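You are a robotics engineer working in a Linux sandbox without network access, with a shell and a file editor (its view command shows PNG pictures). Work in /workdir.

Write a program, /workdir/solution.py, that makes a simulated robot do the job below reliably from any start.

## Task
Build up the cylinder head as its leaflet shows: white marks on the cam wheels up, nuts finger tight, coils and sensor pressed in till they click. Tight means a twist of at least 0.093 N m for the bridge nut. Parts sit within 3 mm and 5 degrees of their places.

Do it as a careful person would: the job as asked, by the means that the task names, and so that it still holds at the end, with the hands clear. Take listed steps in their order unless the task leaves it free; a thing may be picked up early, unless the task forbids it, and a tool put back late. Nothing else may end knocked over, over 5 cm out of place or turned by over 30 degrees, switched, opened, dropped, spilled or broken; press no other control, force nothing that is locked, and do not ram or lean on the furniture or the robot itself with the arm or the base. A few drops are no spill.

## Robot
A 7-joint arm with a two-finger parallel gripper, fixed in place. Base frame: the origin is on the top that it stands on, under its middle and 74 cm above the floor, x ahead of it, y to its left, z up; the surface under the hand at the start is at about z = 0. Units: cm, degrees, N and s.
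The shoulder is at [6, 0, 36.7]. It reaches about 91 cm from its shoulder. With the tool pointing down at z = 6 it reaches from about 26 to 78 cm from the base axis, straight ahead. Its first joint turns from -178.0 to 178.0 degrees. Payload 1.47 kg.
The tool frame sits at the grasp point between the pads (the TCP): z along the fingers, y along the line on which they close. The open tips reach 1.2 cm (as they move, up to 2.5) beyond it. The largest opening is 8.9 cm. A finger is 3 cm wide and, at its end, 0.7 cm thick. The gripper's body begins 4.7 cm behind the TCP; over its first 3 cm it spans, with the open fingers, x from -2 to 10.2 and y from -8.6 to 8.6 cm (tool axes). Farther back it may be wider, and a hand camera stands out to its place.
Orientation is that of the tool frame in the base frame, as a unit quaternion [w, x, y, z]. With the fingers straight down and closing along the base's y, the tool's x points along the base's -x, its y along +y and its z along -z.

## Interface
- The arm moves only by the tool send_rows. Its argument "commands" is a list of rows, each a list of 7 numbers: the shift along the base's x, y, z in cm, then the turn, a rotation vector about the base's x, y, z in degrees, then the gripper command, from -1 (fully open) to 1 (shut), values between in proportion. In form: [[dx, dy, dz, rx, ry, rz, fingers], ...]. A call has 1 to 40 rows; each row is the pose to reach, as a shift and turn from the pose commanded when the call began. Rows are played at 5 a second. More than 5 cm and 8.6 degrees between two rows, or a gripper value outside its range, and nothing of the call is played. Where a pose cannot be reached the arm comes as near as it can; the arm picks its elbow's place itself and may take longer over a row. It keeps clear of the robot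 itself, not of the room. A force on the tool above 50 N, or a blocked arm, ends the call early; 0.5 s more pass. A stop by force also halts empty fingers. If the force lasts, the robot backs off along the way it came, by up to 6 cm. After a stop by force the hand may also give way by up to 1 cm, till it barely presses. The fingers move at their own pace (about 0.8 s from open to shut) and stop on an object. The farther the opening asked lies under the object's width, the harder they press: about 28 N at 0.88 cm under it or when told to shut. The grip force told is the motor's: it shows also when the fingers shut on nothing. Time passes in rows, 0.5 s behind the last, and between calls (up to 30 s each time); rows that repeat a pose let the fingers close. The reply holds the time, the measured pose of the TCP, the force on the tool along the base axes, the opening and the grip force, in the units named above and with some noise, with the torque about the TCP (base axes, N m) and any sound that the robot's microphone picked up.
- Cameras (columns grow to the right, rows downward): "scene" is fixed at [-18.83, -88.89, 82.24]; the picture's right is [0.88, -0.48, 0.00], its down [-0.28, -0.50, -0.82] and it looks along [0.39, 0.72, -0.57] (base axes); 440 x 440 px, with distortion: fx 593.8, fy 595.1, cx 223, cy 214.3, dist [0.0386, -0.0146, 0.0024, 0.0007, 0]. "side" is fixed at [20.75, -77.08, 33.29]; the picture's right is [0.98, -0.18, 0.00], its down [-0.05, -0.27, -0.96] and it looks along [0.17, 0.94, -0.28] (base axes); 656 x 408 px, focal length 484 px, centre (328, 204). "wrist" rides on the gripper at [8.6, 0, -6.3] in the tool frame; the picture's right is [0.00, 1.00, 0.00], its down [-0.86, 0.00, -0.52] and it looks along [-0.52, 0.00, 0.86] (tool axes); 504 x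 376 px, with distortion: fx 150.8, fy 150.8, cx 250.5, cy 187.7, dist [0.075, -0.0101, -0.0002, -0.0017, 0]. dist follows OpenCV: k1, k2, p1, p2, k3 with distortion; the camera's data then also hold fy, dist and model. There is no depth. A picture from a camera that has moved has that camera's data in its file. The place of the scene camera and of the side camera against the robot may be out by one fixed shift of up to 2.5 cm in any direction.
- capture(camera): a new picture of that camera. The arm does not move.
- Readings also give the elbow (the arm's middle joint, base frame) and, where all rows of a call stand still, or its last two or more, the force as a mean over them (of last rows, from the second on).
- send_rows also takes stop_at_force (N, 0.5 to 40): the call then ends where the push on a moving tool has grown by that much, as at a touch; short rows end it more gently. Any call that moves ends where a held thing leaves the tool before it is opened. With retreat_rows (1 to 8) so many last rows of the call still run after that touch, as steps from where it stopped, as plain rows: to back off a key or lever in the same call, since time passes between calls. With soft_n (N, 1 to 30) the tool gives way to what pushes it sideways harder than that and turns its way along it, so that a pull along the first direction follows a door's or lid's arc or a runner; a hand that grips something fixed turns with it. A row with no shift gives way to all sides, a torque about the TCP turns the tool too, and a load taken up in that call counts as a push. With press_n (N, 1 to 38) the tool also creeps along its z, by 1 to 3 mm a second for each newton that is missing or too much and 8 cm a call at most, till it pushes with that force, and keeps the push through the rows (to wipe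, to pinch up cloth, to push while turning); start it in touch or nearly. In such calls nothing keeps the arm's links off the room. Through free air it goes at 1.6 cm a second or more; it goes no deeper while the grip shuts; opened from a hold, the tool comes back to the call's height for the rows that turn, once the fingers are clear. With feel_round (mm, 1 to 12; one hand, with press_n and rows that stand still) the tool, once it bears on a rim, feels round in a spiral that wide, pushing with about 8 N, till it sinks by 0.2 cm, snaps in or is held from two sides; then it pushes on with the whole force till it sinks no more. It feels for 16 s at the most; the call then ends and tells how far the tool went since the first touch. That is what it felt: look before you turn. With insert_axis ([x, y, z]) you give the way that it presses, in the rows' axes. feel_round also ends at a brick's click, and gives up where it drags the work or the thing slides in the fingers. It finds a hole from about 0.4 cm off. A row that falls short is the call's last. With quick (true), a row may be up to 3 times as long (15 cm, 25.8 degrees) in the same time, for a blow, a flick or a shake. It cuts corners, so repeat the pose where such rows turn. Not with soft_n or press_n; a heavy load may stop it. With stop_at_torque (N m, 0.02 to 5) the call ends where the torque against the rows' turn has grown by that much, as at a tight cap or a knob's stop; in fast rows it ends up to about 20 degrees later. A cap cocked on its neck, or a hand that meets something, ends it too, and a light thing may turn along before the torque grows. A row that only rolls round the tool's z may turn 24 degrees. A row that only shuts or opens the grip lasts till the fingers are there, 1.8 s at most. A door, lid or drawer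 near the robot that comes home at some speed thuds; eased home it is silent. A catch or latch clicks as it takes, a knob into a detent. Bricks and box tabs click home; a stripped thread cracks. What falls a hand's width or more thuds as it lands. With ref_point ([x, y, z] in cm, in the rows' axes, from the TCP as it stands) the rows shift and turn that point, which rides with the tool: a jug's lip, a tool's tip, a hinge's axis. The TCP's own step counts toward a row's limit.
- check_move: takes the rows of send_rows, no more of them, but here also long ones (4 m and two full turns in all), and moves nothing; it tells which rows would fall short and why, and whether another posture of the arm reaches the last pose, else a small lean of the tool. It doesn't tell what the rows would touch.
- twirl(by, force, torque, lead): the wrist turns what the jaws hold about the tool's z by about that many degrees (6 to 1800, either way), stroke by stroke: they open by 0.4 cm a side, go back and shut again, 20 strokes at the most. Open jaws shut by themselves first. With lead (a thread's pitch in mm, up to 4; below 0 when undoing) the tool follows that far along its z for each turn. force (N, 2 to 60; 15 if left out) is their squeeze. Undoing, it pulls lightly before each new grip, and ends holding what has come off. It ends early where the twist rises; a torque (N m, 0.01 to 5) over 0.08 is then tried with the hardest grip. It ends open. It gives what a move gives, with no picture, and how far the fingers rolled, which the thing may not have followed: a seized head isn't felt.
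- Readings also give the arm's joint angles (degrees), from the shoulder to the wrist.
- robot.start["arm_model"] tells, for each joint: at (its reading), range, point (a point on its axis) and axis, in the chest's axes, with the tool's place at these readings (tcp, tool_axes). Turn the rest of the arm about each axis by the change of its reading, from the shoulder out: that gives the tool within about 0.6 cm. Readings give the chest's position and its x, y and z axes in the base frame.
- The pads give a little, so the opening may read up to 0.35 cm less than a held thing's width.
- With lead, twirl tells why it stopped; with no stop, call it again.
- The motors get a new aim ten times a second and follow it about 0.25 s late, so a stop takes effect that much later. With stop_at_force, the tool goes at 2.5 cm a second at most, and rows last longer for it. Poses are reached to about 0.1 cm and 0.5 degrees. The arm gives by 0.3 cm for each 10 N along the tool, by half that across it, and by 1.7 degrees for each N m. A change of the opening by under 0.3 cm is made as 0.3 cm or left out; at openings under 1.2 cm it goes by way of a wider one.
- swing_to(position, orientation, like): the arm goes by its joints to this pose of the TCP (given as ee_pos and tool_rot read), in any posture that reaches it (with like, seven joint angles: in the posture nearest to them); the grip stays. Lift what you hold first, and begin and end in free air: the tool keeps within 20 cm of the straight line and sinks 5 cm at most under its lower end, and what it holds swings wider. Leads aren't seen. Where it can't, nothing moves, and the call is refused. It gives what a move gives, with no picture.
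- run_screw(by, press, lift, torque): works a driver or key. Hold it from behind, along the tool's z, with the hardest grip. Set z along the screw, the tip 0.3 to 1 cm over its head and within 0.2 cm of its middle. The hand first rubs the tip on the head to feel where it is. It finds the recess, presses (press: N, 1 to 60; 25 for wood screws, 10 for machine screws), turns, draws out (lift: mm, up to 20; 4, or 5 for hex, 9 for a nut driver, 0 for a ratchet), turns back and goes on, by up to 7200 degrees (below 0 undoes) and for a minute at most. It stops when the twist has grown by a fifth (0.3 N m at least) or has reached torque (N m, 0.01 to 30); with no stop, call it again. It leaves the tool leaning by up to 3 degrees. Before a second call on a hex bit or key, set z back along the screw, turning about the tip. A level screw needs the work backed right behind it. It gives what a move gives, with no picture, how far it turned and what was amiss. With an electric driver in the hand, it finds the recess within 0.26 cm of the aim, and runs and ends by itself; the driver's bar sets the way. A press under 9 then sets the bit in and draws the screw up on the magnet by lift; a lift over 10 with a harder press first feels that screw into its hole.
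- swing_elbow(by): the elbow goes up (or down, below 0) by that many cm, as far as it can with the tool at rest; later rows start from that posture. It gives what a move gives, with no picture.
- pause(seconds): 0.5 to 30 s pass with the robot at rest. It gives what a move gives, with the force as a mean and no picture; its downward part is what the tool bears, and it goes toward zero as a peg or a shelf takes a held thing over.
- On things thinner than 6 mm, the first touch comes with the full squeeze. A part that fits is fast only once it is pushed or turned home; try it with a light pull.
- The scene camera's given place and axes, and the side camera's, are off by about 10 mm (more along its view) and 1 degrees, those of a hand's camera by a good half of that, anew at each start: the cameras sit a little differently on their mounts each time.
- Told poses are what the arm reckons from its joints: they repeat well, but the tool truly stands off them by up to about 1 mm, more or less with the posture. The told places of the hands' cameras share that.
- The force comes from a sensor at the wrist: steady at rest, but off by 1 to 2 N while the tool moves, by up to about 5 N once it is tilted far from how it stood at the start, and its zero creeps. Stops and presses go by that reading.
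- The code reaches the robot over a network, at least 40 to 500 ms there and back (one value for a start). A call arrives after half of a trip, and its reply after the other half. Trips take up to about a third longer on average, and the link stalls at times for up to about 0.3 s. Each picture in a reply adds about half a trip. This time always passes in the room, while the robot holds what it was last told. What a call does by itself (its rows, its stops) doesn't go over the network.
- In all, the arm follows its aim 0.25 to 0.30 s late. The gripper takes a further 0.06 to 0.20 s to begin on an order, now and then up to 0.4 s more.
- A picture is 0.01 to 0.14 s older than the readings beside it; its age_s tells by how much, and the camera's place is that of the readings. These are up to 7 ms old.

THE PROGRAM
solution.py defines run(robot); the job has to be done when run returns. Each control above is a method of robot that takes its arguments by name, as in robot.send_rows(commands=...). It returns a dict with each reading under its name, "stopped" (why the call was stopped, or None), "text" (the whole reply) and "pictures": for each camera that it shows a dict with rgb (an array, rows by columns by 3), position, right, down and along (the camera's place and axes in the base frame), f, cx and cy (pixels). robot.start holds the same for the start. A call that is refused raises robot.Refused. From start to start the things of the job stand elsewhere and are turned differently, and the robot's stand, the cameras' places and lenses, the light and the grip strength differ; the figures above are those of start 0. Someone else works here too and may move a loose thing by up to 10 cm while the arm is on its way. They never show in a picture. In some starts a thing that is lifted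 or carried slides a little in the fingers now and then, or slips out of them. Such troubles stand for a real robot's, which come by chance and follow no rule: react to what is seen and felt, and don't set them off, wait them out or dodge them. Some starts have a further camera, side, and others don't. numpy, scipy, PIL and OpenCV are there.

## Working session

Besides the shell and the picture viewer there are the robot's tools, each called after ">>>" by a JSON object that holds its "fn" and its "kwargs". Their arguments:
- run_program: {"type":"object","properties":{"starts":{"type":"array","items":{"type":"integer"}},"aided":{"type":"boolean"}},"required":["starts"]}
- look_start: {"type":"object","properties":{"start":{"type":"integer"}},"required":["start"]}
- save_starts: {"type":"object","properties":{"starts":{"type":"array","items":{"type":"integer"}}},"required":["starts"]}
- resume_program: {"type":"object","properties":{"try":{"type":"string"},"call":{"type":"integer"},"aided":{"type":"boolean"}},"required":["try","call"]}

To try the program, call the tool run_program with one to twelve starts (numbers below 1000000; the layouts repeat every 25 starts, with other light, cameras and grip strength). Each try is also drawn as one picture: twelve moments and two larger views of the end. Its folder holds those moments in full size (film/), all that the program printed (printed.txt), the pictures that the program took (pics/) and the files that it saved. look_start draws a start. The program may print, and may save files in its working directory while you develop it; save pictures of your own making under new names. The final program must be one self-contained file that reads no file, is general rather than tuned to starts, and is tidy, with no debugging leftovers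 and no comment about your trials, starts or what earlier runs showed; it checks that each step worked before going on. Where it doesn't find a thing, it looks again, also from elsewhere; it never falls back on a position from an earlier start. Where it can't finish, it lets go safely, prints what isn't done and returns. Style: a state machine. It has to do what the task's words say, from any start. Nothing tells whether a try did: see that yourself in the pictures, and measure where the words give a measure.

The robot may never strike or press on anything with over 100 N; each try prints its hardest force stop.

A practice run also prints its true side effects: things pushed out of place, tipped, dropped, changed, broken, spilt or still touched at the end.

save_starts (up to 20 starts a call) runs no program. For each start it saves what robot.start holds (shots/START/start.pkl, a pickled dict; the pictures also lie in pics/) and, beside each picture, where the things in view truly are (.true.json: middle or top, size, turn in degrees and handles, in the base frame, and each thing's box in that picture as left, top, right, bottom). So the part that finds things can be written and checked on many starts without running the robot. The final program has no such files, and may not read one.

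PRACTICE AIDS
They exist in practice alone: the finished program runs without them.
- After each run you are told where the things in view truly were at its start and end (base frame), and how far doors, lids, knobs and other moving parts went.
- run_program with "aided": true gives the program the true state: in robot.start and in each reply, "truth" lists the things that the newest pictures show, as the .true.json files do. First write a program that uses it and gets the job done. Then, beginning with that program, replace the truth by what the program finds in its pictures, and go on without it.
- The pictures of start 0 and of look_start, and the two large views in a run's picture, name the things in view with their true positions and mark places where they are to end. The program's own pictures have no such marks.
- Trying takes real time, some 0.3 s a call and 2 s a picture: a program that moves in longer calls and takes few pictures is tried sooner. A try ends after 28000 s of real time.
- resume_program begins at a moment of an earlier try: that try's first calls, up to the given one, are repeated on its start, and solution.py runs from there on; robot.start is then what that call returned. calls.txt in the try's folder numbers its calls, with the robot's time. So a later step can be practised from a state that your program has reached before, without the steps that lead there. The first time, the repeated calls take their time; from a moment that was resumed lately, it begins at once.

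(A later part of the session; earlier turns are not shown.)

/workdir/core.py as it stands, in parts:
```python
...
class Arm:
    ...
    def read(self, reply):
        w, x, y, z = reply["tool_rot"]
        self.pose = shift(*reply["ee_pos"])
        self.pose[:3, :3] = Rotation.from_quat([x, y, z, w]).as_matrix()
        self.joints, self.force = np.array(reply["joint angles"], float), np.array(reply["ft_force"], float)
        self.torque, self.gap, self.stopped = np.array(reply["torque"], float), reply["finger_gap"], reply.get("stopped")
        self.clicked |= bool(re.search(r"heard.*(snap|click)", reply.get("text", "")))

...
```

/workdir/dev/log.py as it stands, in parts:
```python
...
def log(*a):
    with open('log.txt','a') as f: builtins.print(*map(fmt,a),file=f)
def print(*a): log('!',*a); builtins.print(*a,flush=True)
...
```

>>> {"fn": "run_program", "kwargs": {"starts": [306,309,311,312,313,314,315,316,317,323,327,330]}}

```text
start 306: the program ran to its end; ended at 4020 s after 2401 calls; force stops 0; side effects: none; picture: runs/049_start306/film.png
truly, at the start (base frame, cm): cylinder head middle [28.0, 8.3, 6.3], turned -90.0 degrees; bucket tappet middle [37.6, -8.0, 1.3], turned 97.0 degrees; bucket tappet middle [34.1, -27.3, 1.3], turned 127.0 degrees; bucket tappet middle [34.7, -18.7, 1.3], turned 111.0 degrees; bucket tappet middle [14.7, -27.4, 1.3], turned -53.0 degrees; bucket tappet middle [43.5, 18.3, 1.3], turned -17.0 degrees; bucket tappet middle [42.7, 10.9, 1.3], turned 42.0 degrees; bucket tappet middle [30.4, -38.9, 1.3], turned -10.0 degrees; bucket tappet middle [18.6, -8.9, 1.3], turned -151.0 degrees; inlet camshaft middle [10.2, 30.0, 2.3], turned 4.0 degrees; exhaust camshaft middle [53.6, 48.0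, 2.2], turned 96.0 degrees; bearing bridge middle [18.5, 46.5, 1.1], turned 150.0 degrees; bearing bridge middle [32.7, 25.6, 1.1], turned 95.0 degrees; bridge nut middle [49.6, -15.2, 0.7], turned 155.0 degrees; bridge nut middle [31.1, -7.1, 0.7], turned 10.0 degrees; bridge nut middle [15.1, -37.7, 0.7], turned -171.0 degrees
truly, at the end (base frame, cm): cylinder head middle [28.0, 8.3, 6.3], turned -90.0 degrees; bucket tappet middle [32.2, 7.7, 6.7], turned 92.0 degrees; bucket tappet middle [32.2, 16.1, 6.7], turned -119.0 degrees; bucket tappet middle [23.8, 7.7, 6.7], turned 165.0 degrees; bucket tappet middle [23.8, 3.9, 6.7], turned -149.0 degrees; bucket tappet middle [23.8, 16.1, 6.7], turned -49.0 degrees; bucket tappet middle [23.8, 12.3, 6.7], turned 29.0 degrees; bucket tappet middle [32.2, 12.3, 6.7], turned -22.0 degrees; bucket tappet middle [32.2, 3.9, 6.7], turned -134.0 degrees; inlet camshaft middle [23.8, 12.0, 9.6], turned -90.0 degrees; exhaust camshaft middle [32.2, 11.9, 9.6], turned -90.0 degrees; bearing bridge middle [28.0, 19.5, 10.7], turned 90.0 degrees; bearing bridge middle [28.0, 0.4, 10.7], turned 90.0 degrees; bridge nut middle [34.6, 0.5, 12.4], turned 164.0 degrees; bridge nut middle [34.6, 19.5, 12.4], turned -161.0 degrees; bridge nut middle [21.4, 19.5, 12.4], turned -130.0 degrees
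carry: the arm was stopped: the held thing left the tool; the commanded pose is now the measured one
start_nut: the nut's thread did not take
insert: the nut did not go in
start_nut: the nut's thread did not take
carry: the arm was stopped: the held thing left the tool; the commanded pose is now the measured one
The cylinder head is built up.

start 309: the program ran to its end; ended at 4509 s after 2548 calls; force stops 0; side effects: none; picture: runs/049_start309/film.png
truly, at the start (base frame, cm): cylinder head middle [28.0, 23.3, 6.3], turned -90.0 degrees; bucket tappet middle [42.8, 14.7, 1.3], turned 60.0 degrees; bucket tappet middle [34.5, 3.9, 1.3], turned -15.0 degrees; bucket tappet middle [14.6, 9.2, 1.3], turned 163.0 degrees; bucket tappet middle [31.0, -28.3, 1.3], turned 113.0 degrees; bucket tappet middle [58.6, -1.0, 1.3], turned 81.0 degrees; bucket tappet middle [35.6, -22.1, 1.3], turned 58.0 degrees; bucket tappet middle [33.7, -4.4, 1.3], turned 73.0 degrees; bucket tappet middle [36.6, -29.9, 1.3], turned 131.0 degrees; inlet camshaft middle [19.4, 41.7, 2.3], turned -178.0 degrees; exhaust camshaft middle [49.4, 58.6, 2.8], turned -160.0 degrees; bearing bridge middle [2.5, 59.2, 1.1], turned -52.0 degrees; bearing bridge middle [22.4, 58.7, 1.1], turned -15.0 degrees; bridge nut middle [25.3, -23.6, 0.7], turned 175.0 degrees; bridge nut middle [7.9, -20.6, 0.7], turned 128.0 degrees; bridge nut middle [47.7, -24.6, 0.7], turned 151.0 degrees
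truly, at the end (base frame, cm): cylinder head middle [28.0, 23.4, 6.3], turned -90.0 degrees; bucket tappet middle [32.2, 31.2, 6.7], turned 175.0 degrees; bucket tappet middle [32.2, 22.8, 6.7], turned 2.0 degrees; bucket tappet middle [32.2, 19.0, 6.7], turned 55.0 degrees; bucket tappet middle [23.8, 27.4, 6.7], turned -135.0 degrees; bucket tappet middle [32.2, 27.4, 6.7], turned 147.0 degrees; bucket tappet middle [23.8, 19.0, 6.7], turned 139.0 degrees; bucket tappet middle [23.8, 31.2, 6.7], turned -153.0 degrees; inlet camshaft middle [23.8, 27.1, 9.6], turned -90.0 degrees; exhaust camshaft middle [32.2, 27.1, 9.6], turned -90.0 degrees; bearing bridge middle [28.1, 34.7, 10.7], turned -90.0 degrees; bearing bridge middle [28.0, 15.7, 10.7], turned -90.0 degrees; bridge nut middle [34.6, 34.6, 12.4], turned 86.0 degrees; bridge nut middle [21.4, 15.6, 12.4], turned 158.0 degrees; bridge nut middle [34.6, 15.6, 12.4], turned -70.0 degrees; bridge nut middle [21.4, 34.6, 12.4], turned 81.0 degrees
pick: the tappet is not where it was
pick: the sensor has something in the fingers' way
pick: the sensor has something in the fingers' way
pick: the sensor has something in the fingers' way
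push: the sensor was pushed out, to be gripped
pick: the sensor is not where it was
The cylinder head is built up.

start 311: the program ran to its end; ended at 4020 s after 2362 calls; force stops 0; side effects: none; picture: runs/049_start311/film.png
truly, at the start (base frame, cm): cylinder head middle [24.6, 6.0, 6.3], turned -88.0 degrees; bucket tappet middle [31.6, -40.7, 1.3], turned 94.0 degrees; bucket tappet middle [13.0, -25.9, 1.3], turned -132.0 degrees; bucket tappet middle [32.7, -11.0, 1.3], turned 97.0 degrees; bucket tappet middle [57.9, -26.9, 1.3], turned 175.0 degrees; bucket tappet middle [32.1, -19.2, 1.3], turned -133.0 degrees; bucket tappet middle [11.6, -31.3, 1.3], turned -45.0 degrees; bucket tappet middle [43.0, -40.1, 1.3], turned -109.0 degrees; bucket tappet middle [50.1, -14.6, 1.3], turned -26.0 degrees; inlet camshaft middle [29.2, 44.3, 4.0], turned -104.0 degrees; exhaust camshaft middle [38.2, 42.1, 4.0], turned -104.0 degrees; bearing bridge middle [25.1, 24.3, 1.1], turned -90.0 degrees; bearing bridge middle [9.4, 36.8, 1.1], turned -30.0 degrees; bridge nut middle [58.7, -31.9, 0.7], turned 72.0 degrees; bridge nut middle [44.3, -3.9, 0.7], turned -174.0 degrees; bridge nut middle [49.5, -28.1, 0.7], turned 140.0 degrees
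truly, at the end (base frame, cm): cylinder head middle [24.6, 5.9, 6.3], turned -88.0 degrees; bucket tappet middle [28.6, 13.9, 6.7], turned 155.0 degrees; bucket tappet middle [20.6, 1.4, 6.7], turned -21.0 degrees; bucket tappet middle [28.9, 5.5, 6.7], turned 72.0 degrees; bucket tappet middle [29.0, 1.7, 6.7], turned -171.0 degrees; bucket tappet middle [28.7, 10.1, 6.7], turned 57.0 degrees; bucket tappet middle [20.3, 9.8, 6.7], turned 74.0 degrees; bucket tappet middle [20.5, 5.2, 6.7], turned -1.0 degrees; bucket tappet middle [20.2, 13.6, 6.7], turned 170.0 degrees; inlet camshaft middle [20.3, 9.4, 9.6], turned -88.0 degrees; exhaust camshaft middle [28.7, 9.7, 9.6], turned -88.0 degrees; bearing bridge middle [24.9, -1.9, 10.7], turned -88.0 degrees; bearing bridge middle [24.4, 17.1, 10.7], turned -88.0 degrees; bridge nut middle [18.3, -2.1, 12.4], turned 136.0 degrees; bridge nut middle [31.5, -1.7, 12.4], turned -113.0 degrees; bridge nut middle [30.9, 17.3, 12.4], turned -142.0 degrees
insert: the tappet slid in the fingers
pick: the arm was stopped: stopped in row 4: the held thing left the tool; the commanded pose is now the measured one
pick: the arm was stopped: stopped in row 4: the held thing left the tool; the commanded pose is now the measured one
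pick: the arm was stopped: stopped in row 4: the held thing left the tool; the commanded pose is now the measured one
pick: the coil is not where it was
The cylinder head is built up.

start 312: the program ran to its end; ended at 3812 s after 2207 calls; force stops 0; side effects: none; picture: runs/049_start312/film.png
truly, at the start (base frame, cm): cylinder head middle [28.0, 28.3, 6.3], turned -90.0 degrees; bucket tappet middle [14.7, -5.5, 1.3], turned 37.0 degrees; bucket tappet middle [21.5, 0.0, 2.3], turned 90.0 degrees; bucket tappet middle [28.2, 12.1, 1.3], turned -151.0 degrees; bucket tappet middle [43.2, -19.7, 1.3], turned 139.0 degrees; bucket tappet middle [34.6, -2.1, 1.3], turned 99.0 degrees; bucket tappet middle [37.9, 11.9, 1.3], turned -16.0 degrees; bucket tappet middle [33.1, -11.8, 1.3], turned -88.0 degrees; bucket tappet middle [32.2, -19.9, 1.3], turned 17.0 degrees; inlet camshaft middle [34.5, 69.1, 4.0], turned -106.0 degrees; exhaust camshaft middle [43.3, 66.5, 4.0], turned -106.0 degrees; bearing bridge middle [24.2, 74.5, 1.1], turned -175.0 degrees; bearing bridge middle [12.3, 52.1, 1.1], turned -18.0 degrees; bridge nut middle [56.5, 0.9, 0.7], turned -111.0 degrees; bridge nut middle [52.3, -5.7, 0.7], turned -59.0 degrees; bridge nut middle [48.3, -19.8, 0.7], turned -152.0 degrees
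truly, at the end (base frame, cm): cylinder head middle [28.0, 28.4, 6.3], turned -90.0 degrees; bucket tappet middle [32.2, 24.0, 6.7], turned 106.0 degrees; bucket tappet middle [23.8, 24.0, 6.7], turned 173.0 degrees; bucket tappet middle [32.2, 27.8, 6.7], turned -11.0 degrees; bucket tappet middle [23.8, 36.2, 6.7], turned 170.0 degrees; bucket tappet middle [23.8, 27.8, 6.7], turned 19.0 degrees; bucket tappet middle [32.2, 36.2, 6.7], turned 140.0 degrees; bucket tappet middle [32.2, 32.4, 6.7], turned 18.0 degrees; bucket tappet middle [23.8, 32.4, 6.7], turned 41.0 degrees; inlet camshaft middle [23.8, 32.1, 9.6], turned -90.0 degrees; exhaust camshaft middle [32.2, 32.1, 9.6], turned -90.0 degrees; bearing bridge middle [28.1, 20.6, 10.7], turned 91.0 degrees; bearing bridge middle [27.9, 39.6, 10.7], turned -90.0 degrees; bridge nut middle [34.6, 39.6, 12.4], turned -99.0 degrees; bridge nut middle [21.4, 39.6, 12.4], turned 37.0 degrees; bridge nut middle [34.6, 20.6, 12.4], turned 116.0 degrees
The cylinder head is built up.

start 313: the program ran to its end; ended at 2937 s after 1931 calls; force stops 0; side effects: none; picture: runs/049_start313/film.png
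truly, at the start (base frame, cm): cylinder head middle [28.0, -11.7, 6.3], turned -90.0 degrees; bucket tappet middle [35.1, -28.7, 1.3], turned -100.0 degrees; bucket tappet middle [34.8, -49.1, 1.3], turned -33.0 degrees; bucket tappet middle [35.5, -41.4, 1.3], turned -26.0 degrees; bucket tappet middle [50.4, -59.9, 1.3], turned -15.0 degrees; bucket tappet middle [8.8, -57.5, 1.3], turned -8.0 degrees; bucket tappet middle [50.2, -47.3, 1.3], turned -140.0 degrees; bucket tappet middle [29.3, -65.1, 1.3], turned 130.0 degrees; bucket tappet middle [27.6, -57.4, 1.3], turned -5.0 degrees; inlet camshaft middle [33.6, 23.0, 4.0], turned -90.0 degrees; exhaust camshaft middle [42.8, 23.0, 4.0], turned -90.0 degrees; bearing bridge middle [16.2, 12.1, 1.1], turned -154.0 degrees; bearing bridge middle [14.9, 33.4, 1.1], turned -153.0 degrees; bridge nut middle [21.9, -58.8, 0.7], turned 93.0 degrees; bridge nut middle [40.0, -29.5, 0.7], turned -34.0 degrees; bridge nut middle [44.1, -59.1, 0.7], turned -159.0 degrees
truly, at the end (base frame, cm): cylinder head middle [28.0, -11.6, 6.3], turned -90.0 degrees; bucket tappet middle [23.7, -3.8, 6.7], turned -58.0 degrees; bucket tappet middle [23.7, -7.6, 6.7], turned -1.0 degrees; bucket tappet middle [32.2, -3.8, 6.7], turned -107.0 degrees; bucket tappet middle [32.2, -16.0, 6.7], turned 114.0 degrees; bucket tappet middle [32.2, -7.6, 6.7], turned -133.0 degrees; bucket tappet middle [32.2, -12.2, 6.7], turned 84.0 degrees; bucket tappet middle [23.8, -16.0, 6.7], turned 169.0 degrees; bucket tappet middle [23.8, -12.2, 6.7], turned 52.0 degrees; inlet camshaft middle [23.8, -7.9, 9.6], turned -90.0 degrees; exhaust camshaft middle [32.2, -7.9, 9.6], turned -90.0 degrees; bearing bridge middle [28.0, -19.4,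 10.7], turned -90.0 degrees; bearing bridge middle [27.9, -0.4, 10.7], turned 90.0 degrees; bridge nut middle [34.6, -0.4, 12.4], turned -114.0 degrees; bridge nut middle [21.4, -0.4, 12.4], turned 125.0 degrees; bridge nut middle [21.4, -19.4, 12.4], turned -124.0 degrees
push: the bridge was pushed out, to be gripped
The cylinder head is built up.

start 314: the program ran to its end; ended at 3671 s after 2012 calls; force stops 0; side effects: none; picture: runs/049_start314/film.png
truly, at the start (base frame, cm): cylinder head middle [27.6, 28.9, 6.3], turned -89.0 degrees; bucket tappet middle [11.0, 23.6, 1.3], turned -177.0 degrees; bucket tappet middle [57.4, 1.5, 1.3], turned -59.0 degrees; bucket tappet middle [21.5, -6.0, 2.3], turned 90.0 degrees; bucket tappet middle [34.0, 4.9, 1.3], turned -18.0 degrees; bucket tappet middle [34.2, -8.5, 1.3], turned -50.0 degrees; bucket tappet middle [36.6, 12.5, 1.3], turned -138.0 degrees; bucket tappet middle [30.0, -19.8, 1.3], turned -27.0 degrees; bucket tappet middle [14.0, -22.3, 1.3], turned -160.0 degrees; inlet camshaft middle [32.1, 62.9, 4.0], turned -91.0 degrees; exhaust camshaft middle [41.3, 62.8, 4.0], turned -91.0 degrees; bearing bridge middle [5.9, 52.0, 1.1], turned -77.0 degrees; bearing bridge middle [17.5, 65.3, 1.1], turned -14.0 degrees; bridge nut middle [49.6, -5.7, 0.7], turned 100.0 degrees; bridge nut middle [51.0, -14.5, 0.7], turned -7.0 degrees; bridge nut middle [35.8, -13.3, 0.7], turned -41.0 degrees
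truly, at the end (base frame, cm): cylinder head middle [27.6, 28.9, 6.3], turned -89.0 degrees; bucket tappet middle [31.7, 36.8, 6.7], turned 172.0 degrees; bucket tappet middle [31.9, 24.6, 6.7], turned -150.0 degrees; bucket tappet middle [23.4, 28.2, 6.7], turned -40.0 degrees; bucket tappet middle [31.7, 33.0, 6.7], turned 64.0 degrees; bucket tappet middle [23.3, 36.6, 6.7], turned -107.0 degrees; bucket tappet middle [23.4, 32.9, 6.7], turned 59.0 degrees; bucket tappet middle [23.5, 24.4, 6.7], turned 25.0 degrees; inlet camshaft middle [23.4, 32.6, 9.6], turned -89.0 degrees; exhaust camshaft middle [31.8, 32.7, 9.6], turned -89.0 degrees; bearing bridge middle [27.5, 40.2, 10.7], turned -89.0 degrees; bearing bridge middle [27.8, 21.1, 10.7], turned -89.0 degrees; bridge nut middle [20.9, 40.0, 12.4], turned 96.0 degrees; bridge nut middle [34.1, 40.2, 12.4], turned 13.0 degrees; bridge nut middle [21.1, 21.0, 12.4], turned 95.0 degrees; bridge nut middle [34.3, 21.2, 12.4], turned -126.0 degrees
insert: the coil did not go in
insert: the coil did not go in
insert: the coil did not go in
insert: the coil slid in the fingers
insert: the coil slid in the fingers
The cylinder head is built up.

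start 315: the program ran to its end; ended at 2998 s after 2021 calls; force stops 0; side effects: none; picture: runs/049_start315/film.png
truly, at the start (base frame, cm): cylinder head middle [26.2, 11.9, 6.3], turned -81.0 degrees; bucket tappet middle [33.9, -17.4, 1.3], turned 20.0 degrees; bucket tappet middle [29.9, -40.1, 1.3], turned 161.0 degrees; bucket tappet middle [11.8, -27.6, 1.3], turned 46.0 degrees; bucket tappet middle [33.7, -29.4, 1.3], turned 117.0 degrees; bucket tappet middle [33.2, -23.9, 1.3], turned -53.0 degrees; bucket tappet middle [42.0, -1.2, 1.3], turned -46.0 degrees; bucket tappet middle [35.9, -44.9, 1.3], turned 120.0 degrees; bucket tappet middle [26.3, -32.5, 2.3], turned 89.0 degrees; inlet camshaft middle [36.4, 46.5, 4.0], turned -94.0 degrees; exhaust camshaft middle [45.5, 45.9, 4.0], turned -94.0 degrees; bearing bridge middle [11.7, 38.8, 1.1], turned -169.0 degrees; bearing bridge middle [26.8, 40.1, 1.1], turned 2.0 degrees; bridge nut middle [41.3, 16.6, 0.7], turned 38.0 degrees; bridge nut middle [50.9, -37.9, 0.7], turned 104.0 degrees; bridge nut middle [50.9, -17.0, 0.7], turned -139.0 degrees
truly, at the end (base frame, cm): cylinder head middle [26.2, 11.9, 6.3], turned -80.0 degrees; bucket tappet middle [30.5, 12.0, 6.7], turned 165.0 degrees; bucket tappet middle [21.4, 15.1, 6.7], turned -79.0 degrees; bucket tappet middle [29.0, 20.2, 6.7], turned -124.0 degrees; bucket tappet middle [29.7, 16.5, 6.7], turned 175.0 degrees; bucket tappet middle [22.1, 10.6, 6.7], turned -61.0 degrees; bucket tappet middle [22.8, 6.8, 6.7], turned -102.0 degrees; bucket tappet middle [20.8, 18.9, 6.7], turned -162.0 degrees; inlet camshaft middle [21.4, 14.8, 9.6], turned -80.0 degrees; exhaust camshaft middle [29.7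, 16.2, 9.6], turned -80.0 degrees; bearing bridge middle [24.3, 22.9, 10.7], turned 100.0 degrees; bearing bridge middle [27.5, 4.2, 10.7], turned -80.0 degrees; bridge nut middle [17.8, 21.8, 12.4], turned -50.0 degrees; bridge nut middle [21.0, 3.1, 12.4], turned 34.0 degrees; bridge nut middle [34.0, 5.3, 12.4], turned -11.0 degrees; bridge nut middle [30.8, 24.0, 12.4], turned 113.0 degrees
pick: the tappet is not where it was
The cylinder head is built up.

start 316: the program ran to its end; ended at 2761 s after 1834 calls; force stops 0; side effects: none; picture: runs/049_start316/film.png
truly, at the start (base frame, cm): cylinder head middle [29.2, 17.5, 6.3], turned 176.0 degrees; bucket tappet middle [32.8, -30.1, 1.3], turned -157.0 degrees; bucket tappet middle [40.7, 3.6, 1.3], turned -51.0 degrees; bucket tappet middle [7.2, -24.1, 1.3], turned -31.0 degrees; bucket tappet middle [15.5, -30.9, 2.3], turned 95.0 degrees; bucket tappet middle [31.5, -23.6, 1.3], turned 57.0 degrees; bucket tappet middle [26.2, 0.7, 1.3], turned -150.0 degrees; bucket tappet middle [33.7, 0.2, 1.3], turned -58.0 degrees; bucket tappet middle [37.3, -43.9, 1.3], turned 113.0 degrees; inlet camshaft middle [31.1, 51.9, 2.2], turned -85.0 degrees; exhaust camshaft middle [47.0, 42.5, 2.4], turned 2.0 degrees; bearing bridge middle [2.7, 32.0, 1.1], turned -137.0 degrees; bridge nut middle [24.8, -39.5, 0.7], turned 151.0 degrees; bridge nut middle [30.6, -13.5, 0.7], turned -67.0 degrees; bridge nut middle [26.0, -4.5, 0.7], turned -156.0 degrees; bridge nut middle [30.1, -7.2, 0.7], turned -84.0 degrees
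truly, at the end (base frame, cm): cylinder head middle [29.2, 17.5, 6.3], turned 176.0 degrees; bucket tappet middle [37.3, 21.2, 6.7], turned -38.0 degrees; bucket tappet middle [36.7, 12.8, 6.7], turned 56.0 degrees; bucket tappet middle [25.1, 22.0, 6.7], turned 37.0 degrees; bucket tappet middle [32.9, 13.0, 6.7], turned -130.0 degrees; bucket tappet middle [33.5, 21.4, 6.7], turned -31.0 degrees; bucket tappet middle [24.5, 13.6, 6.7], turned -150.0 degrees; bucket tappet middle [28.3, 13.4, 6.7], turned -57.0 degrees; bucket tappet middle [28.9, 21.8, 6.7], turned -99.0 degrees; inlet camshaft middle [33.2, 21.5, 9.6], turned 176.0 degrees; exhaust camshaft middle [32.6, 13.1, 9.6], turned 176.0 degrees; bearing bridge middle [40.4, 16.8, 10.7], turned -4.0 degrees; bearing bridge middle [21.4, 18.1, 10.7], turned 176.0 degrees; bridge nut middle [40.8, 23.4, 12.4], turned -23.0 degrees; bridge nut middle [21.0, 11.4, 12.4], turned 25.0 degrees; bridge nut middle [21.8, 24.6, 12.4], turned -170.0 degrees
pick: the bridge was not gripped as planned
The cylinder head is built up.

start 317: the program ran to its end; ended at 3703 s after 2301 calls; force stops 0; side effects: none; picture: runs/049_start317/film.png
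truly, at the start (base frame, cm): cylinder head middle [28.0, 8.3, 6.3], turned -90.0 degrees; bucket tappet middle [42.3, -0.5, 1.3], turned 143.0 degrees; bucket tappet middle [34.5, -32.0, 1.3], turned 1.0 degrees; bucket tappet middle [36.9, -37.9, 1.3], turned 23.0 degrees; bucket tappet middle [46.8, -40.6, 1.3], turned 110.0 degrees; bucket tappet middle [43.9, -8.5, 1.3], turned -166.0 degrees; bucket tappet middle [34.6, -15.1, 1.3], turned -129.0 degrees; bucket tappet middle [34.6, -23.9, 1.3], turned 158.0 degrees; bucket tappet middle [20.5, -42.5, 1.3], turned 1.0 degrees; inlet camshaft middle [32.3, 47.1, 4.0], turned -85.0 degrees; exhaust camshaft middle [41.5, 47.9, 4.0], turned -85.0 degrees; bearing bridge middle [8.9, 38.9, 1.1], turned -93.0 degrees; bearing bridge middle [15.7, 25.2, 1.1], turned -94.0 degrees; bridge nut middle [40.2, 13.1, 0.7], turned 8.0 degrees; bridge nut middle [43.6, 18.7, 0.7], turned -86.0 degrees; bridge nut middle [52.4, -30.0, 0.7], turned 9.0 degrees
truly, at the end (base frame, cm): cylinder head middle [28.0, 8.3, 6.3], turned -90.0 degrees; bucket tappet middle [23.8, 7.7, 6.7], turned 117.0 degrees; bucket tappet middle [23.7, 16.1, 6.7], turned 134.0 degrees; bucket tappet middle [32.2, 7.7, 6.7], turned -97.0 degrees; bucket tappet middle [32.1, 3.9, 6.7], turned 112.0 degrees; bucket tappet middle [23.8, 12.3, 6.7], turned -55.0 degrees; bucket tappet middle [23.8, 3.9, 6.7], turned -109.0 degrees; bucket tappet middle [32.2, 12.3, 6.7], turned 66.0 degrees; bucket tappet middle [32.1, 16.1, 6.7], turned -150.0 degrees; inlet camshaft middle [23.8, 12.0, 9.6], turned -90.0 degrees; exhaust camshaft middle [32.2, 12.1, 9.6], turned -90.0 degrees; bearing bridge middle [28.0, 19.6, 10.7], turned -90.0 degrees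; bearing bridge middle [27.9, 0.5, 10.7], turned 90.0 degrees; bridge nut middle [34.6, 19.5, 12.4], turned 3.0 degrees; bridge nut middle [21.4, 19.5, 12.4], turned -31.0 degrees; bridge nut middle [21.4, 0.5, 12.4], turned 82.0 degrees
push: the bridge was pushed out, to be gripped
carry: the arm was stopped: the held thing left the tool; the commanded pose is now the measured one
pick: the arm was stopped: stopped in row 4: the held thing left the tool; the commanded pose is now the measured one
insert: the coil slid in the fingers
pick: the arm was stopped: stopped in row 4: the held thing left the tool; the commanded pose is now the measured one
carry: the arm was stopped: the held thing left the tool; the commanded pose is now the measured one
The cylinder head is built up.

start 323: the program ran to its end; ended at 3805 s after 2486 calls; force stops 0; side effects: none; picture: runs/049_start323/film.png
truly, at the start (base frame, cm): cylinder head middle [34.4, 14.1, 6.3], turned 92.0 degrees; bucket tappet middle [18.9, 9.4, 1.3], turned -10.0 degrees; bucket tappet middle [27.5, -2.4, 1.3], turned 29.0 degrees; bucket tappet middle [5.8, -32.7, 1.3], turned -33.0 degrees; bucket tappet middle [33.1, -30.3, 1.3], turned -56.0 degrees; bucket tappet middle [37.0, -8.6, 1.3], turned 169.0 degrees; bucket tappet middle [33.6, -38.1, 1.3], turned -177.0 degrees; bucket tappet middle [46.5, -43.7, 1.3], turned 48.0 degrees; bucket tappet middle [28.5, -36.8, 1.3], turned -1.0 degrees; inlet camshaft middle [31.7, 42.9, 4.0], turned -99.0 degrees; exhaust camshaft middle [52.0, 48.4, 2.3], turned 71.0 degrees; bearing bridge middle [22.1, 40.5, 1.1], turned 0.0 degrees; bearing bridge middle [11.9, 34.3, 1.1], turned 144.0 degrees; bridge nut middle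 [38.6, -1.8, 0.7], turned -130.0 degrees; bridge nut middle [13.6, -41.7, 0.7], turned 101.0 degrees; bridge nut middle [22.8, -6.9, 0.7], turned 4.0 degrees
truly, at the end (base frame, cm): cylinder head middle [34.5, 14.2, 6.3], turned 92.0 degrees; bucket tappet middle [30.1, 18.4, 6.7], turned -103.0 degrees; bucket tappet middle [38.5, 18.7, 6.7], turned -151.0 degrees; bucket tappet middle [30.4, 10.0, 6.7], turned -171.0 degrees; bucket tappet middle [30.5, 6.2, 6.7], turned 14.0 degrees; bucket tappet middle [38.6, 14.9, 6.7], turned 3.0 degrees; bucket tappet middle [38.8, 10.3, 6.7], turned 9.0 degrees; bucket tappet middle [30.2, 14.6, 6.7], turned -21.0 degrees; bucket tappet middle [39.0, 6.5, 6.7], turned -4.0 degrees; inlet camshaft middle [38.8, 10.6, 9.6], turned 92.0 degrees; exhaust camshaft middle [30.4, 10.3, 9.6], turned 92.0 degrees; bearing bridge middle [34.9, 3.0, 10.7], turned -88.0 degrees; bearing bridge middle [34.2, 22.0, 10.7], turned 92.0 degrees; bridge nut middle [40.8, 22.2, 12.4], turned 2.0 degrees; bridge nut middle [41.5, 3.2, 12.4], turned -42.0 degrees; bridge nut middle [27.6, 21.7, 12.4], turned -115.0 degrees
pick: the tappet has something in the fingers' way
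pick: the sensor was not gripped as planned
pick: the arm was stopped: stopped in row 4: the held thing left the tool; the commanded pose is now the measured one
The cylinder head is built up.

start 327: the program ran to its end; ended at 3373 s after 2306 calls; force stops 1, the hardest at 50 N; side effects: none; picture: runs/049_start327/film.png
truly, at the start (base frame, cm): cylinder head middle [35.1, 4.5, 6.3], turned -45.0 degrees; bucket tappet middle [45.4, -7.6, 1.3], turned -143.0 degrees; bucket tappet middle [54.3, -6.1, 1.3], turned 136.0 degrees; bucket tappet middle [69.3, -20.4, 1.3], turned -164.0 degrees; bucket tappet middle [34.8, -16.4, 1.3], turned 101.0 degrees; bucket tappet middle [53.8, 7.1, 1.3], turned -29.0 degrees; bucket tappet middle [58.0, -9.4, 1.3], turned 35.0 degrees; bucket tappet middle [65.7, -33.2, 1.3], turned -113.0 degrees; bucket tappet middle [82.3, -21.6, 1.3], turned -108.0 degrees; inlet camshaft middle [6.0, 31.1, 4.0], turned -29.0 degrees; exhaust camshaft middle [10.5, 39.2, 4.0], turned -29.0 degrees; bearing bridge middle [17.8, 11.8, 1.1], turned 124.0 degrees; bearing bridge middle [20.3, 47.4, 1.1], turned 55.0 degrees; bridge nut middle [57.4, -38.6, 0.7], turned 20.0 degrees; bridge nut middle [83.9, -12.2, 0.7], turned -146.0 degrees; bridge nut middle [51.4, -2.6, 0.7], turned 94.0 degrees
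truly, at the end (base frame, cm): cylinder head middle [35.2, 4.5, 6.3], turned -45.0 degrees; bucket tappet middle [26.7, 7.0, 6.7], turned -142.0 degrees; bucket tappet middle [29.4, 4.3, 6.7], turned 34.0 degrees; bucket tappet middle [38.6, 7.1, 6.7], turned 19.0 degrees; bucket tappet middle [35.3, 10.3, 6.7], turned -162.0 degrees; bucket tappet middle [32.6, 13.0, 6.7], turned 23.0 degrees; bucket tappet middle [32.7, 1.1, 6.7], turned 129.0 degrees; bucket tappet middle [35.4, -1.6, 6.7], turned -109.0 degrees; bucket tappet middle [41.3, 4.4, 6.7], turned -144.0 degrees; inlet camshaft middle [29.6, 4.1, 9.6], turned -45.0 degrees; exhaust camshaft middle [35.5, 10.1, 9.6], turned -45.0 degrees; bearing bridge middle [27.3, 12.5, 10.7], turned 135.0 degrees; bearing bridge middle [40.7, -1.0, 10.7], turned -45.0 degrees; bridge nut middle [31.9, 17.1, 12.4], turned -40.0 degrees; bridge nut middle [36.1, -5.7, 12.4], turned -114.0 degrees; bridge nut middle [22.6, 7.7, 12.4], turned -12.0 degrees
push: the bridge was pushed out, to be gripped
recover: the arm was stopped: stopped in row 4: the force on the tool passed its limit at 50 N (the readings are from after the stop); the commanded pose is now the measured one
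push: the bridge was pushed out, to be gripped
push: the bridge was pushed out, to be gripped
The cylinder head is built up.

start 330: the program ran to its end; ended at 3978 s after 2267 calls; force stops 0; side effects: none; picture: runs/049_start330/film.png
truly, at the start (base frame, cm): cylinder head middle [28.0, 28.3, 6.3], turned -90.0 degrees; bucket tappet middle [20.0, 12.5, 1.3], turned -76.0 degrees; bucket tappet middle [32.7, 7.9, 1.3], turned -74.0 degrees; bucket tappet middle [17.6, -19.8, 1.3], turned 91.0 degrees; bucket tappet middle [35.1, 2.1, 1.3], turned -107.0 degrees; bucket tappet middle [40.8, 18.5, 1.3], turned -87.0 degrees; bucket tappet middle [27.5, 0.0, 2.3], turned 90.0 degrees; bucket tappet middle [23.5, -21.0, 1.3], turned -34.0 degrees; bucket tappet middle [42.4, 13.5, 1.3], turned -91.0 degrees; inlet camshaft middle [29.8, 60.6, 2.3], turned 88.0 degrees; exhaust camshaft middle [42.8, 68.2, 4.0], turned -83.0 degrees; bearing bridge middle [17.0, 53.4, 1.1], turned -136.0 degrees; bearing bridge middle [13.9, 73.1, 1.1], turned 59.0 degrees; bridge nut middle [59.4, 5.5, 0.7], turned 12.0 degrees; bridge nut middle [25.8, 12.5, 0.7], turned -125.0 degrees; bridge nut middle [51.4, -14.7, 0.7], turned -78.0 degrees
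truly, at the end (base frame, cm): cylinder head middle [28.0, 28.3, 6.3], turned -90.0 degrees; bucket tappet middle [32.2, 27.7, 6.7], turned 128.0 degrees; bucket tappet middle [23.8, 32.3, 6.7], turned -49.0 degrees; bucket tappet middle [23.8, 36.1, 6.7], turned -138.0 degrees; bucket tappet middle [23.8, 23.9, 6.7], turned 178.0 degrees; bucket tappet middle [23.8, 27.7, 6.7], turned 71.0 degrees; bucket tappet middle [32.2, 36.1, 6.7], turned 139.0 degrees; inlet camshaft middle [23.8, 32.0, 9.6], turned -90.0 degrees; exhaust camshaft middle [32.2, 32.0, 9.6], turned -90.0 degrees; bearing bridge middle [28.0, 39.5, 10.7], turned 89.0 degrees; bearing bridge middle [28.1, 20.5, 10.7], turned 90.0 degrees; bridge nut middle [34.6, 39.5, 12.4], turned 56.0 degrees; bridge nut middle [34.6, 20.5, 12.4], turned 52.0 degrees; bridge nut middle [21.4, 39.5, 12.4], turned 34.0 degrees; bridge nut middle [21.4, 20.5, 12.4], turned 97.0 degrees; ignition coil middle [28.0, 34.2, 9.6], turned 44.0 degrees
pick: the inlet camshaft lies differently
start_nut: the nut's thread did not take
The cylinder head is built up.
```

```bash
cd /workdir; grep -l Traceback runs/049_*/log.txt; n=$(grep -n "passed its limit" runs/049_start327/log.txt | head -1 | cut -d: -f1); sed -n "$((n-14)),$((n+45))p" runs/049_start327/log.txt | cut -c1-230
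```

```text
  head 0.83 [-0.08 0.09 -0.08] 
  check 1 0.93 [0.07 0.06 -0.33] 0.00 
  head 0.52 [-0.00 -0.04 0.10] 
  check 2 0.65 [0.02 0.05 -0.06] 0.00 
READ_MARKS #480 t612 cpu44 m231
CHOOSE #480 t612 cpu44 m231
  plan push bridge [17.83 11.86 1.07] [23.3 14.53 1.12] [0.00 7.00 0.00] 35 4.04 
PUSH #480 t612 cpu53 m280
  confirm 0.75 0.90 [17.79 11.97 1.07] [-0.04 0.11 0.00] 
  confirm 0.77 0.89 [17.75 11.92 1.08] [-0.04 -0.05 0.00] 
  short [-0.07 0.10 0.15] [-0.10 0.30 0.80] [0.01 0.01 -0.01]
  pushed [0.01 7.00 -0.02] [-0.30 0.30 0.50] None
! push: the bridge was pushed out, to be gripped
RECOVER #493 t646 cpu53 m280
    stopped send_rows 494 stopped in row 4: the force on the tool passed its limit at 50 N (the readings are from after the stop); the commanded pose is now the measured one [22.8 15.57 4.45] 0.99
! recover: the arm was stopped: stopped in row 4: the force on the tool passed its limit at 50 N (the readings are from after the stop); the commanded pose is now the measured one
RECOVER #494 t647 cpu53 m280
CHOOSE #499 t653 cpu53 m280
SEARCH #499 t653 cpu53 m280
  scene 5 tap:0.91 coi:0.85 cam:0.65 inl:0.75 exh:0.77 coi:0.72 sen:0.79 bri:0.71 tap:1.00 nut:0.83
CHOOSE #519 t678 cpu54 m280
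EXAMINE #519 t678 cpu54 m280
  first 0.00 0.53 [-0.02 0.10 0.00]
  examined bridge 3 tilt 0.00 score 0.96 [17.84 11.13 1.07] 
CHOOSE #545 t718 cpu55 m280
  plan push bridge [17.84 11.13 1.07] [23.1 15.19 2.15] [-1.15 2.77 -0.60] 20 4.99 top
PUSH #545 t718 cpu76 m280
  confirm 0.78 0.75 [17.78 11.18 1.07] [-0.05 0.05 0.00] 
  confirm 0.77 0.74 [17.77 11.16 1.07] [-0.01 -0.02 0.00] 
  pushed [-1.20 2.76 -0.42] [-0.30 0.00 0.50] None
! push: the bridge was pushed out, to be gripped
RECOVER #559 t762 cpu76 m280
CHOOSE #566 t770 cpu76 m280
SEARCH #566 t770 cpu76 m280
  scene 5 tap:0.91 coi:0.85 cam:0.65 inl:0.75 exh:0.77 coi:0.72 sen:0.79 bri:0.79 tap:1.00 nut:0.83
CHOOSE #585 t794 cpu77 m280
EXAMINE #585 t794 cpu77 m280
  first 0.00 0.56 [-0.04 0.08 0.00]
  examined bridge 2 tilt 0.00 score 0.46 [17.62 12.18 1.07] 
CHOOSE #602 t822 cpu78 m280
  plan push bridge [17.62 12.18 1.07] [23.0 15.55 1.12] [-1.53 3.70 0.00] 35 4.02 
PUSH #602 t822 cpu88 m312
  confirm 0.85 0.73 [17.67 12.27 1.07] [0.06 0.08 0.00] 
  confirm 0.81 0.76 [17.62 12.25 1.07] [-0.06 -0.02 0.00] 
  pushed [-1.60 3.74 -0.05] [-0.50 -0.40 1.00] None
! push: the bridge was pushed out, to be gripped
RECOVER #615 t856 cpu88 m312
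CHOOSE #621 t864 cpu88 m312
SEARCH #621 t864 cpu88 m312
  scene 5 tap:0.91 coi:0.85 cam:0.65 inl:0.75 exh:0.77 coi:0.72 sen:0.79 bri:0.81 tap:1.00 nut:0.83
CHOOSE #640 t888 cpu89 m312
EXAMINE #640 t888 cpu89 m312
  first 0.00 0.54 [-0.05 0.04 0.00]
  examined bridge 3 tilt 0.00 score 0.53 [17.26 14.39 1.07] 
CHOOSE #666 t927 cpu91 m312
  plan 8 bridge [17.26 14.39 1.07] STAGE t0 h0.0 2.26 w 2.00 lean 0 0
PICK #666 t927 cpu93 m312
  confirm 0.88 0.93 [17.25 14.35 1.08] [-0.01 -0.04 0.00] 
  confirm 0.88 0.86 [17.23 14.28 1.08] [-0.02 -0.07 0.00] 
  shut 2.00 2.00 [-0.03 -0.02 0.01] [-0.10 0.20 0.60]
```

```bash
cd /workdir; n=$(grep -n "coil did not go in" runs/049_start314/log.txt | head -1 | cut -d: -f1); sed -n "$((n-22)),$((n+90))p" runs/049_start314/log.txt | cut -c1-200
```

```text
TURN_CAM #1508 t2768 cpu59 m216
  holding 6.26 [-1.40 -0.50 0.10] 0.00
  mark in -0.95 0.64 
READ_MARKS #1527 t2796 cpu59 m216
  mark in -0.50 0.79 
  mark ex -0.43 0.76 
CHOOSE #1536 t2810 cpu59 m216
  plan 16 coil [43.2 -23.6 1.34]  2.91 w 3.00 lean 57 30
PICK #1536 t2810 cpu59 m216
  confirm 0.54 0.92 [43.0 -23.7 1.34] [-0.23 -0.09 0.00] 
  confirm 0.50 0.89 [42.9 -23.7 1.34] [-0.09 0.04 0.00] 
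  shut 3.01 3.00 [-0.02 0.01 0.00] [-2.70 -1.10 -0.40]
  hand ref 1558 0.51 3.01 
CARRY #1561 t2854 cpu60 m216
  hand now 1563 0.43 3.01 
INSERT #1570 t2869 cpu60 m216
  hand now 1572 0.43 3.01 
  hand now 1576 0.52 3.01 
  head 0.45 [0.02 -0.02 -0.15] 
  lowered True 0.45 [-0.40 -0.20 0.30] 3.01
  felt round 0.50 [0.06 -0.15] [-0.40 4.40 2.90] None
  lowered True 0.49 [-0.40 0.30 0.90] 3.01
! insert: the coil did not go in
RECOVER #1586 t2917 cpu60 m216
CARRY #1590 t2923 cpu60 m216
  hand now 1592 0.53 3.01 
INSERT #1594 t2926 cpu61 m216
  hand now 1596 0.48 3.01 
  hand now 1600 0.55 3.01 
  head 0.47 [0.02 -0.01 -0.14] 
  lowered True 0.46 [-0.20 -0.50 0.00] 3.01
  felt round 0.48 [0.12 0.06] [-0.40 1.70 4.10] None
  lowered True 0.48 [-0.20 1.10 0.90] 3.01
! insert: the coil did not go in
RECOVER #1610 t2973 cpu61 m216
CARRY #1614 t2979 cpu61 m216
  hand now 1616 0.47 3.01 
INSERT #1618 t2982 cpu61 m216
  hand now 1620 0.48 3.01 
  hand now 1624 0.51 3.01 
  head 0.48 [0.03 -0.03 -0.14] 
  lowered True 0.46 [-0.40 -0.60 0.00] 3.01
  felt round 0.50 [0.14 -0.10] [-2.50 4.20 3.30] None
  lowered True 0.50 [-0.70 -0.10 1.10] 3.01
! insert: the coil did not go in
RECOVER #1634 t3028 cpu61 m216
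CARRY #1638 t3035 cpu61 m216
  hand now 1640 0.49 3.01 
SET_DOWN #1643 t3042 cpu62 m216
  hand now 1647 0.39 3.01 
  down [-0.01 -0.02 0.02] stopped in row 13: the force on the tool changed by as much as was asked; the commanded pose now lies on the row's line, as far along as the tool got
CHOOSE #1657 t3066 cpu62 m216
  plan 16 coil [42.5 4.02 7.79]  0.39 w 3.00 lean 0 0
PICK #1657 t3066 cpu62 m216
  confirm 0.68 0.60 [42.5 3.97 7.79] [-0.00 -0.05 -0.00] 
  confirm 0.69 0.67 [42.5 3.91 7.79] [-0.05 -0.07 0.00] 
  shut 2.97 3.00 [0.07 0.02 -0.05] [-0.60 -1.00 -0.10]
  hand ref 1676 0.55 2.97 
CARRY #1679 t3099 cpu62 m216
  hand now 1681 0.62 2.97 
INSERT #1684 t3105 cpu62 m216
  hand now 1686 0.49 2.97 
  hand now 1690 0.52 2.97 
  head 0.59 [-0.06 -0.01 -0.11] 
  lowered True 0.24 [-0.20 -1.30 -1.80] 2.97
PRESS #1701 t3138 cpu63 m216
  holding 2.97 [-0.90 -0.60 0.00] 0.00
    ['heard: snap'] send_rows 1719
  push [0.01 0.01 -0.10] [-2.40 -3.20 19.70] True (array([ 0.02,  0.05, -0.01]), array([-2.4, -3.2, 19.7]))
CHECK #1724 t3180 cpu63 m216
  head 0.53 [-0.05 -0.01 -0.11] 
  check 1 0.64 [-0.02 0.09 0.36] 0.00 
  head 0.42 [0.01 0.03 -0.06] 
  check 2 0.46 [0.01 -0.03 0.37] 0.00 
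READ_MARKS #1743 t3211 cpu63 m216
  mark in -0.56 0.75 
  mark ex -1.06 0.75 
CHOOSE #1752 t3228 cpu63 m216
  plan 17 coil [6.88 46.1 1.34]  3.09 w 3.00 lean 42 45
PICK #1752 t3228 cpu63 m216
  confirm 0.46 0.94 [7.12 45.6 1.34] [0.24 -0.48 0.00] 
  confirm 0.44 0.90 [7.12 45.6 1.34] [-0.00 0.03 0.00] 
  shut 3.01 3.00 [-0.02 0.02 0.01] [0.30 -0.80 0.80]
  hand ref 1771 0.34 3.01 
CARRY #1774 t3265 cpu64 m216
  hand now 1776 0.39 3.01 
INSERT #1779 t3273 cpu64 m216
  hand now 1781 0.30 SLID [0.06 0.04 -0.42] [-0.48 -0.89 -0.02] 3.01 
! insert: the coil slid in the fingers
RECOVER #1781 t3274 cpu64 m216
CARRY #1782 t3277 cpu64 m216
  hand now 1784 0.41 3.01 
INSERT #1786 t3280 cpu64 m216
  hand now 1788 0.29 3.01 
  hand now 1792 0.28 SLID [-0.71 -0.39 0.15] [-2.82 6.81 0.29] 3.01 
! insert: the coil slid in the fingers
RECOVER #1792 t3288 cpu64 m216
CARRY #1795 t3293 cpu64 m216
  hand now 1797 0.43 3.01 
INSERT #1799 t3296 cpu64 m216
  hand now 1801 0.43 3.01 
  hand now 1805 0.44 3.01 
  head 0.46 [-0.04 0.12 -0.12] 
  lowered True 0.22 [-0.80 -0.60 0.40] 2.97
PRESS #1816 t3328 cpu65 m216
  holding 2.97 [-0.70 -0.70 -0.30] 0.00
    ['heard: snap'] send_rows 1837
  push [-0.01 0.01 -0.17] [-4.70 -2.50 27.5] True (array([ 0.06,  0.07, -0.05]), array([-4.7, -2.5, 27.5]))
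CHECK #1842 t3377 cpu65 m216
  head 0.46 [-0.02 0.11 -0.04] 
  check 1 0.41 [0.04 -0.01 0.46] 0.00 
  head 0.45 [-0.05 0.11 -0.08] 
  check 2 0.49 [0.09 0.02 0.38] 0.00 
```

```bash
cd /workdir; grep -n "class Seat" -A42 src/30_things.py; python3 - <<'E'
import glob,re,collections,numpy as np
H=collections.defaultdict(list)
for f in sorted(glob.glob('runs/04[5-9]_start*/log.txt')):
    L=open(f).read().split('\n'); kind=None
    for i,l in enumerate(L):
        m=re.match(r'  plan \d+ ([a-z ]+) \[',l)
        if m: kind=m.group(1)
        m=re.match(r'  lowered (\w+) (\S+)',l)
        if m and not L[i-1].startswith('  felt'): H[kind].append((float(m.group(2)),f.split('/')[1]))
for k,v in H.items():
    h=np.array([x[0] for x in v]); print(k,len(h),np.percentile(h,[0,5,50,95]).round(2),[x for x in v if x[0]>.33])
E
```

```text
250:class Seat:
251-    """A part's place in the head's frame.
252-
253-    The part can first touch the head `entry` above that pose, and is let go when it is at most `release` above it.
254-    """
255-    kind: Kind
256-    pose: np.ndarray
257-    entry: float
258-    release: float = 0.0
259-
260-    @property
261-    def clicks(self):
262-        return self.kind in (COIL, SENSOR)
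263-
264-
265-SEATS = ([Seat(TAPPET, shift(x, y, 5.4), 1.6, 0.6) for x, y, _ in BORES]
266-         + [Seat(INLET_CAM, shift(-2.07, -4.2, 9.6), 1.8), Seat(EXHAUST_CAM, shift(-2.07, 4.2, 9.6), 1.8)]
267-         + [Seat(BRIDGE, shift(x, 0, 9.6) @ turn(Z, 90.0), 2.9) for x in BOTH * 9.6]
268-         + [Seat(NUT, shift(x, y, 11.7), 0.8, 0.8) for x, y, _ in STUDS[[0, 3, 1, 2]]]
269-         + [Seat(COIL, shift(x, y, 2.7), 4.3, 0.3) for x, y, _ in WELLS] + [Seat(SENSOR, shift(BOSS[0], 0, 5.8), 2.4, 0.5)])
tappet 288 [-0.08 -0.04  0.03  0.76] [(0.71, '045_start212'), (0.73, '045_start213'), (0.78, '045_start213'), (0.82, '045_start214'), (0.76, '045_start215'), (0.81, '045_start215'), (0.79, '045_start217'), (0.7, '045_start218'), (0.75, '045_start218'), (0.6, '045_start219'), (0.78, '048_start224'), (0.79, '048_start300'), (0.81, '048_start300'), (0.76, '048_start300'), (0.89, '048_start300'), (0.68, '048_start300'), (0.77, '048_start300'), (0.73, '048_start301'), (0.72, '048_start302'), (0.77, '048_start303'), (0.73, '048_start304'), (0.66, '048_start305'), (0.89, '048_start305'), (0.64, '048_start307'), (0.67, '048_start308'), (0.72, '048_start310'), (0.66, '049_start309'), (0.78, '049_start309'), (0.77, '049_start311'), (0.71, '049_start311'), (0.76, '049_start311'), (0.64, '049_start311'), (0.7, '049_start313'), (0.7, '049_start316'), (0.69, '049_start316'), (0.72, '049_start323'), (0.71, '049_start327')]
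inlet camshaft 36 [0.01 0.07 0.12 0.2 ] []
exhaust camshaft 36 [-0.03  0.01  0.11  0.24] []
bridge 70 [-0.1  -0.07  0.07  2.72] [(2.56, '045_start209'), (2.63, '045_start212'), (2.73, '045_start213'), (2.59, '045_start214'), (0.35, '045_start215'), (2.71, '045_start218'), (2.64, '045_start221'), (2.65, '048_start300'), (2.72, '048_start310'), (2.72, '049_start309'), (2.63, '049_start312'), (2.61, '049_start316'), (2.73, '049_start323'), (2.67, '049_start330')]
nut 145 [-0.22 -0.07  0.06  0.26] [(0.55, '048_start302'), (0.5, '048_start302'), (0.46, '049_start306'), (0.44, '049_start306')]
coil 71 [-0.35 -0.06  0.14  4.1 ] [(4.14, '045_start215'), (4.25, '048_start222'), (4.05, '048_start223'), (4.16, '048_start224'), (0.4, '048_start301'), (0.35, '048_start303'), (4.23, '049_start306'), (0.45, '049_start314'), (0.46, '049_start314'), (0.46, '049_start314'), (0.34, '049_start330')]
sensor 34 [-0.54 -0.43 -0.27 -0.2 ] []
```

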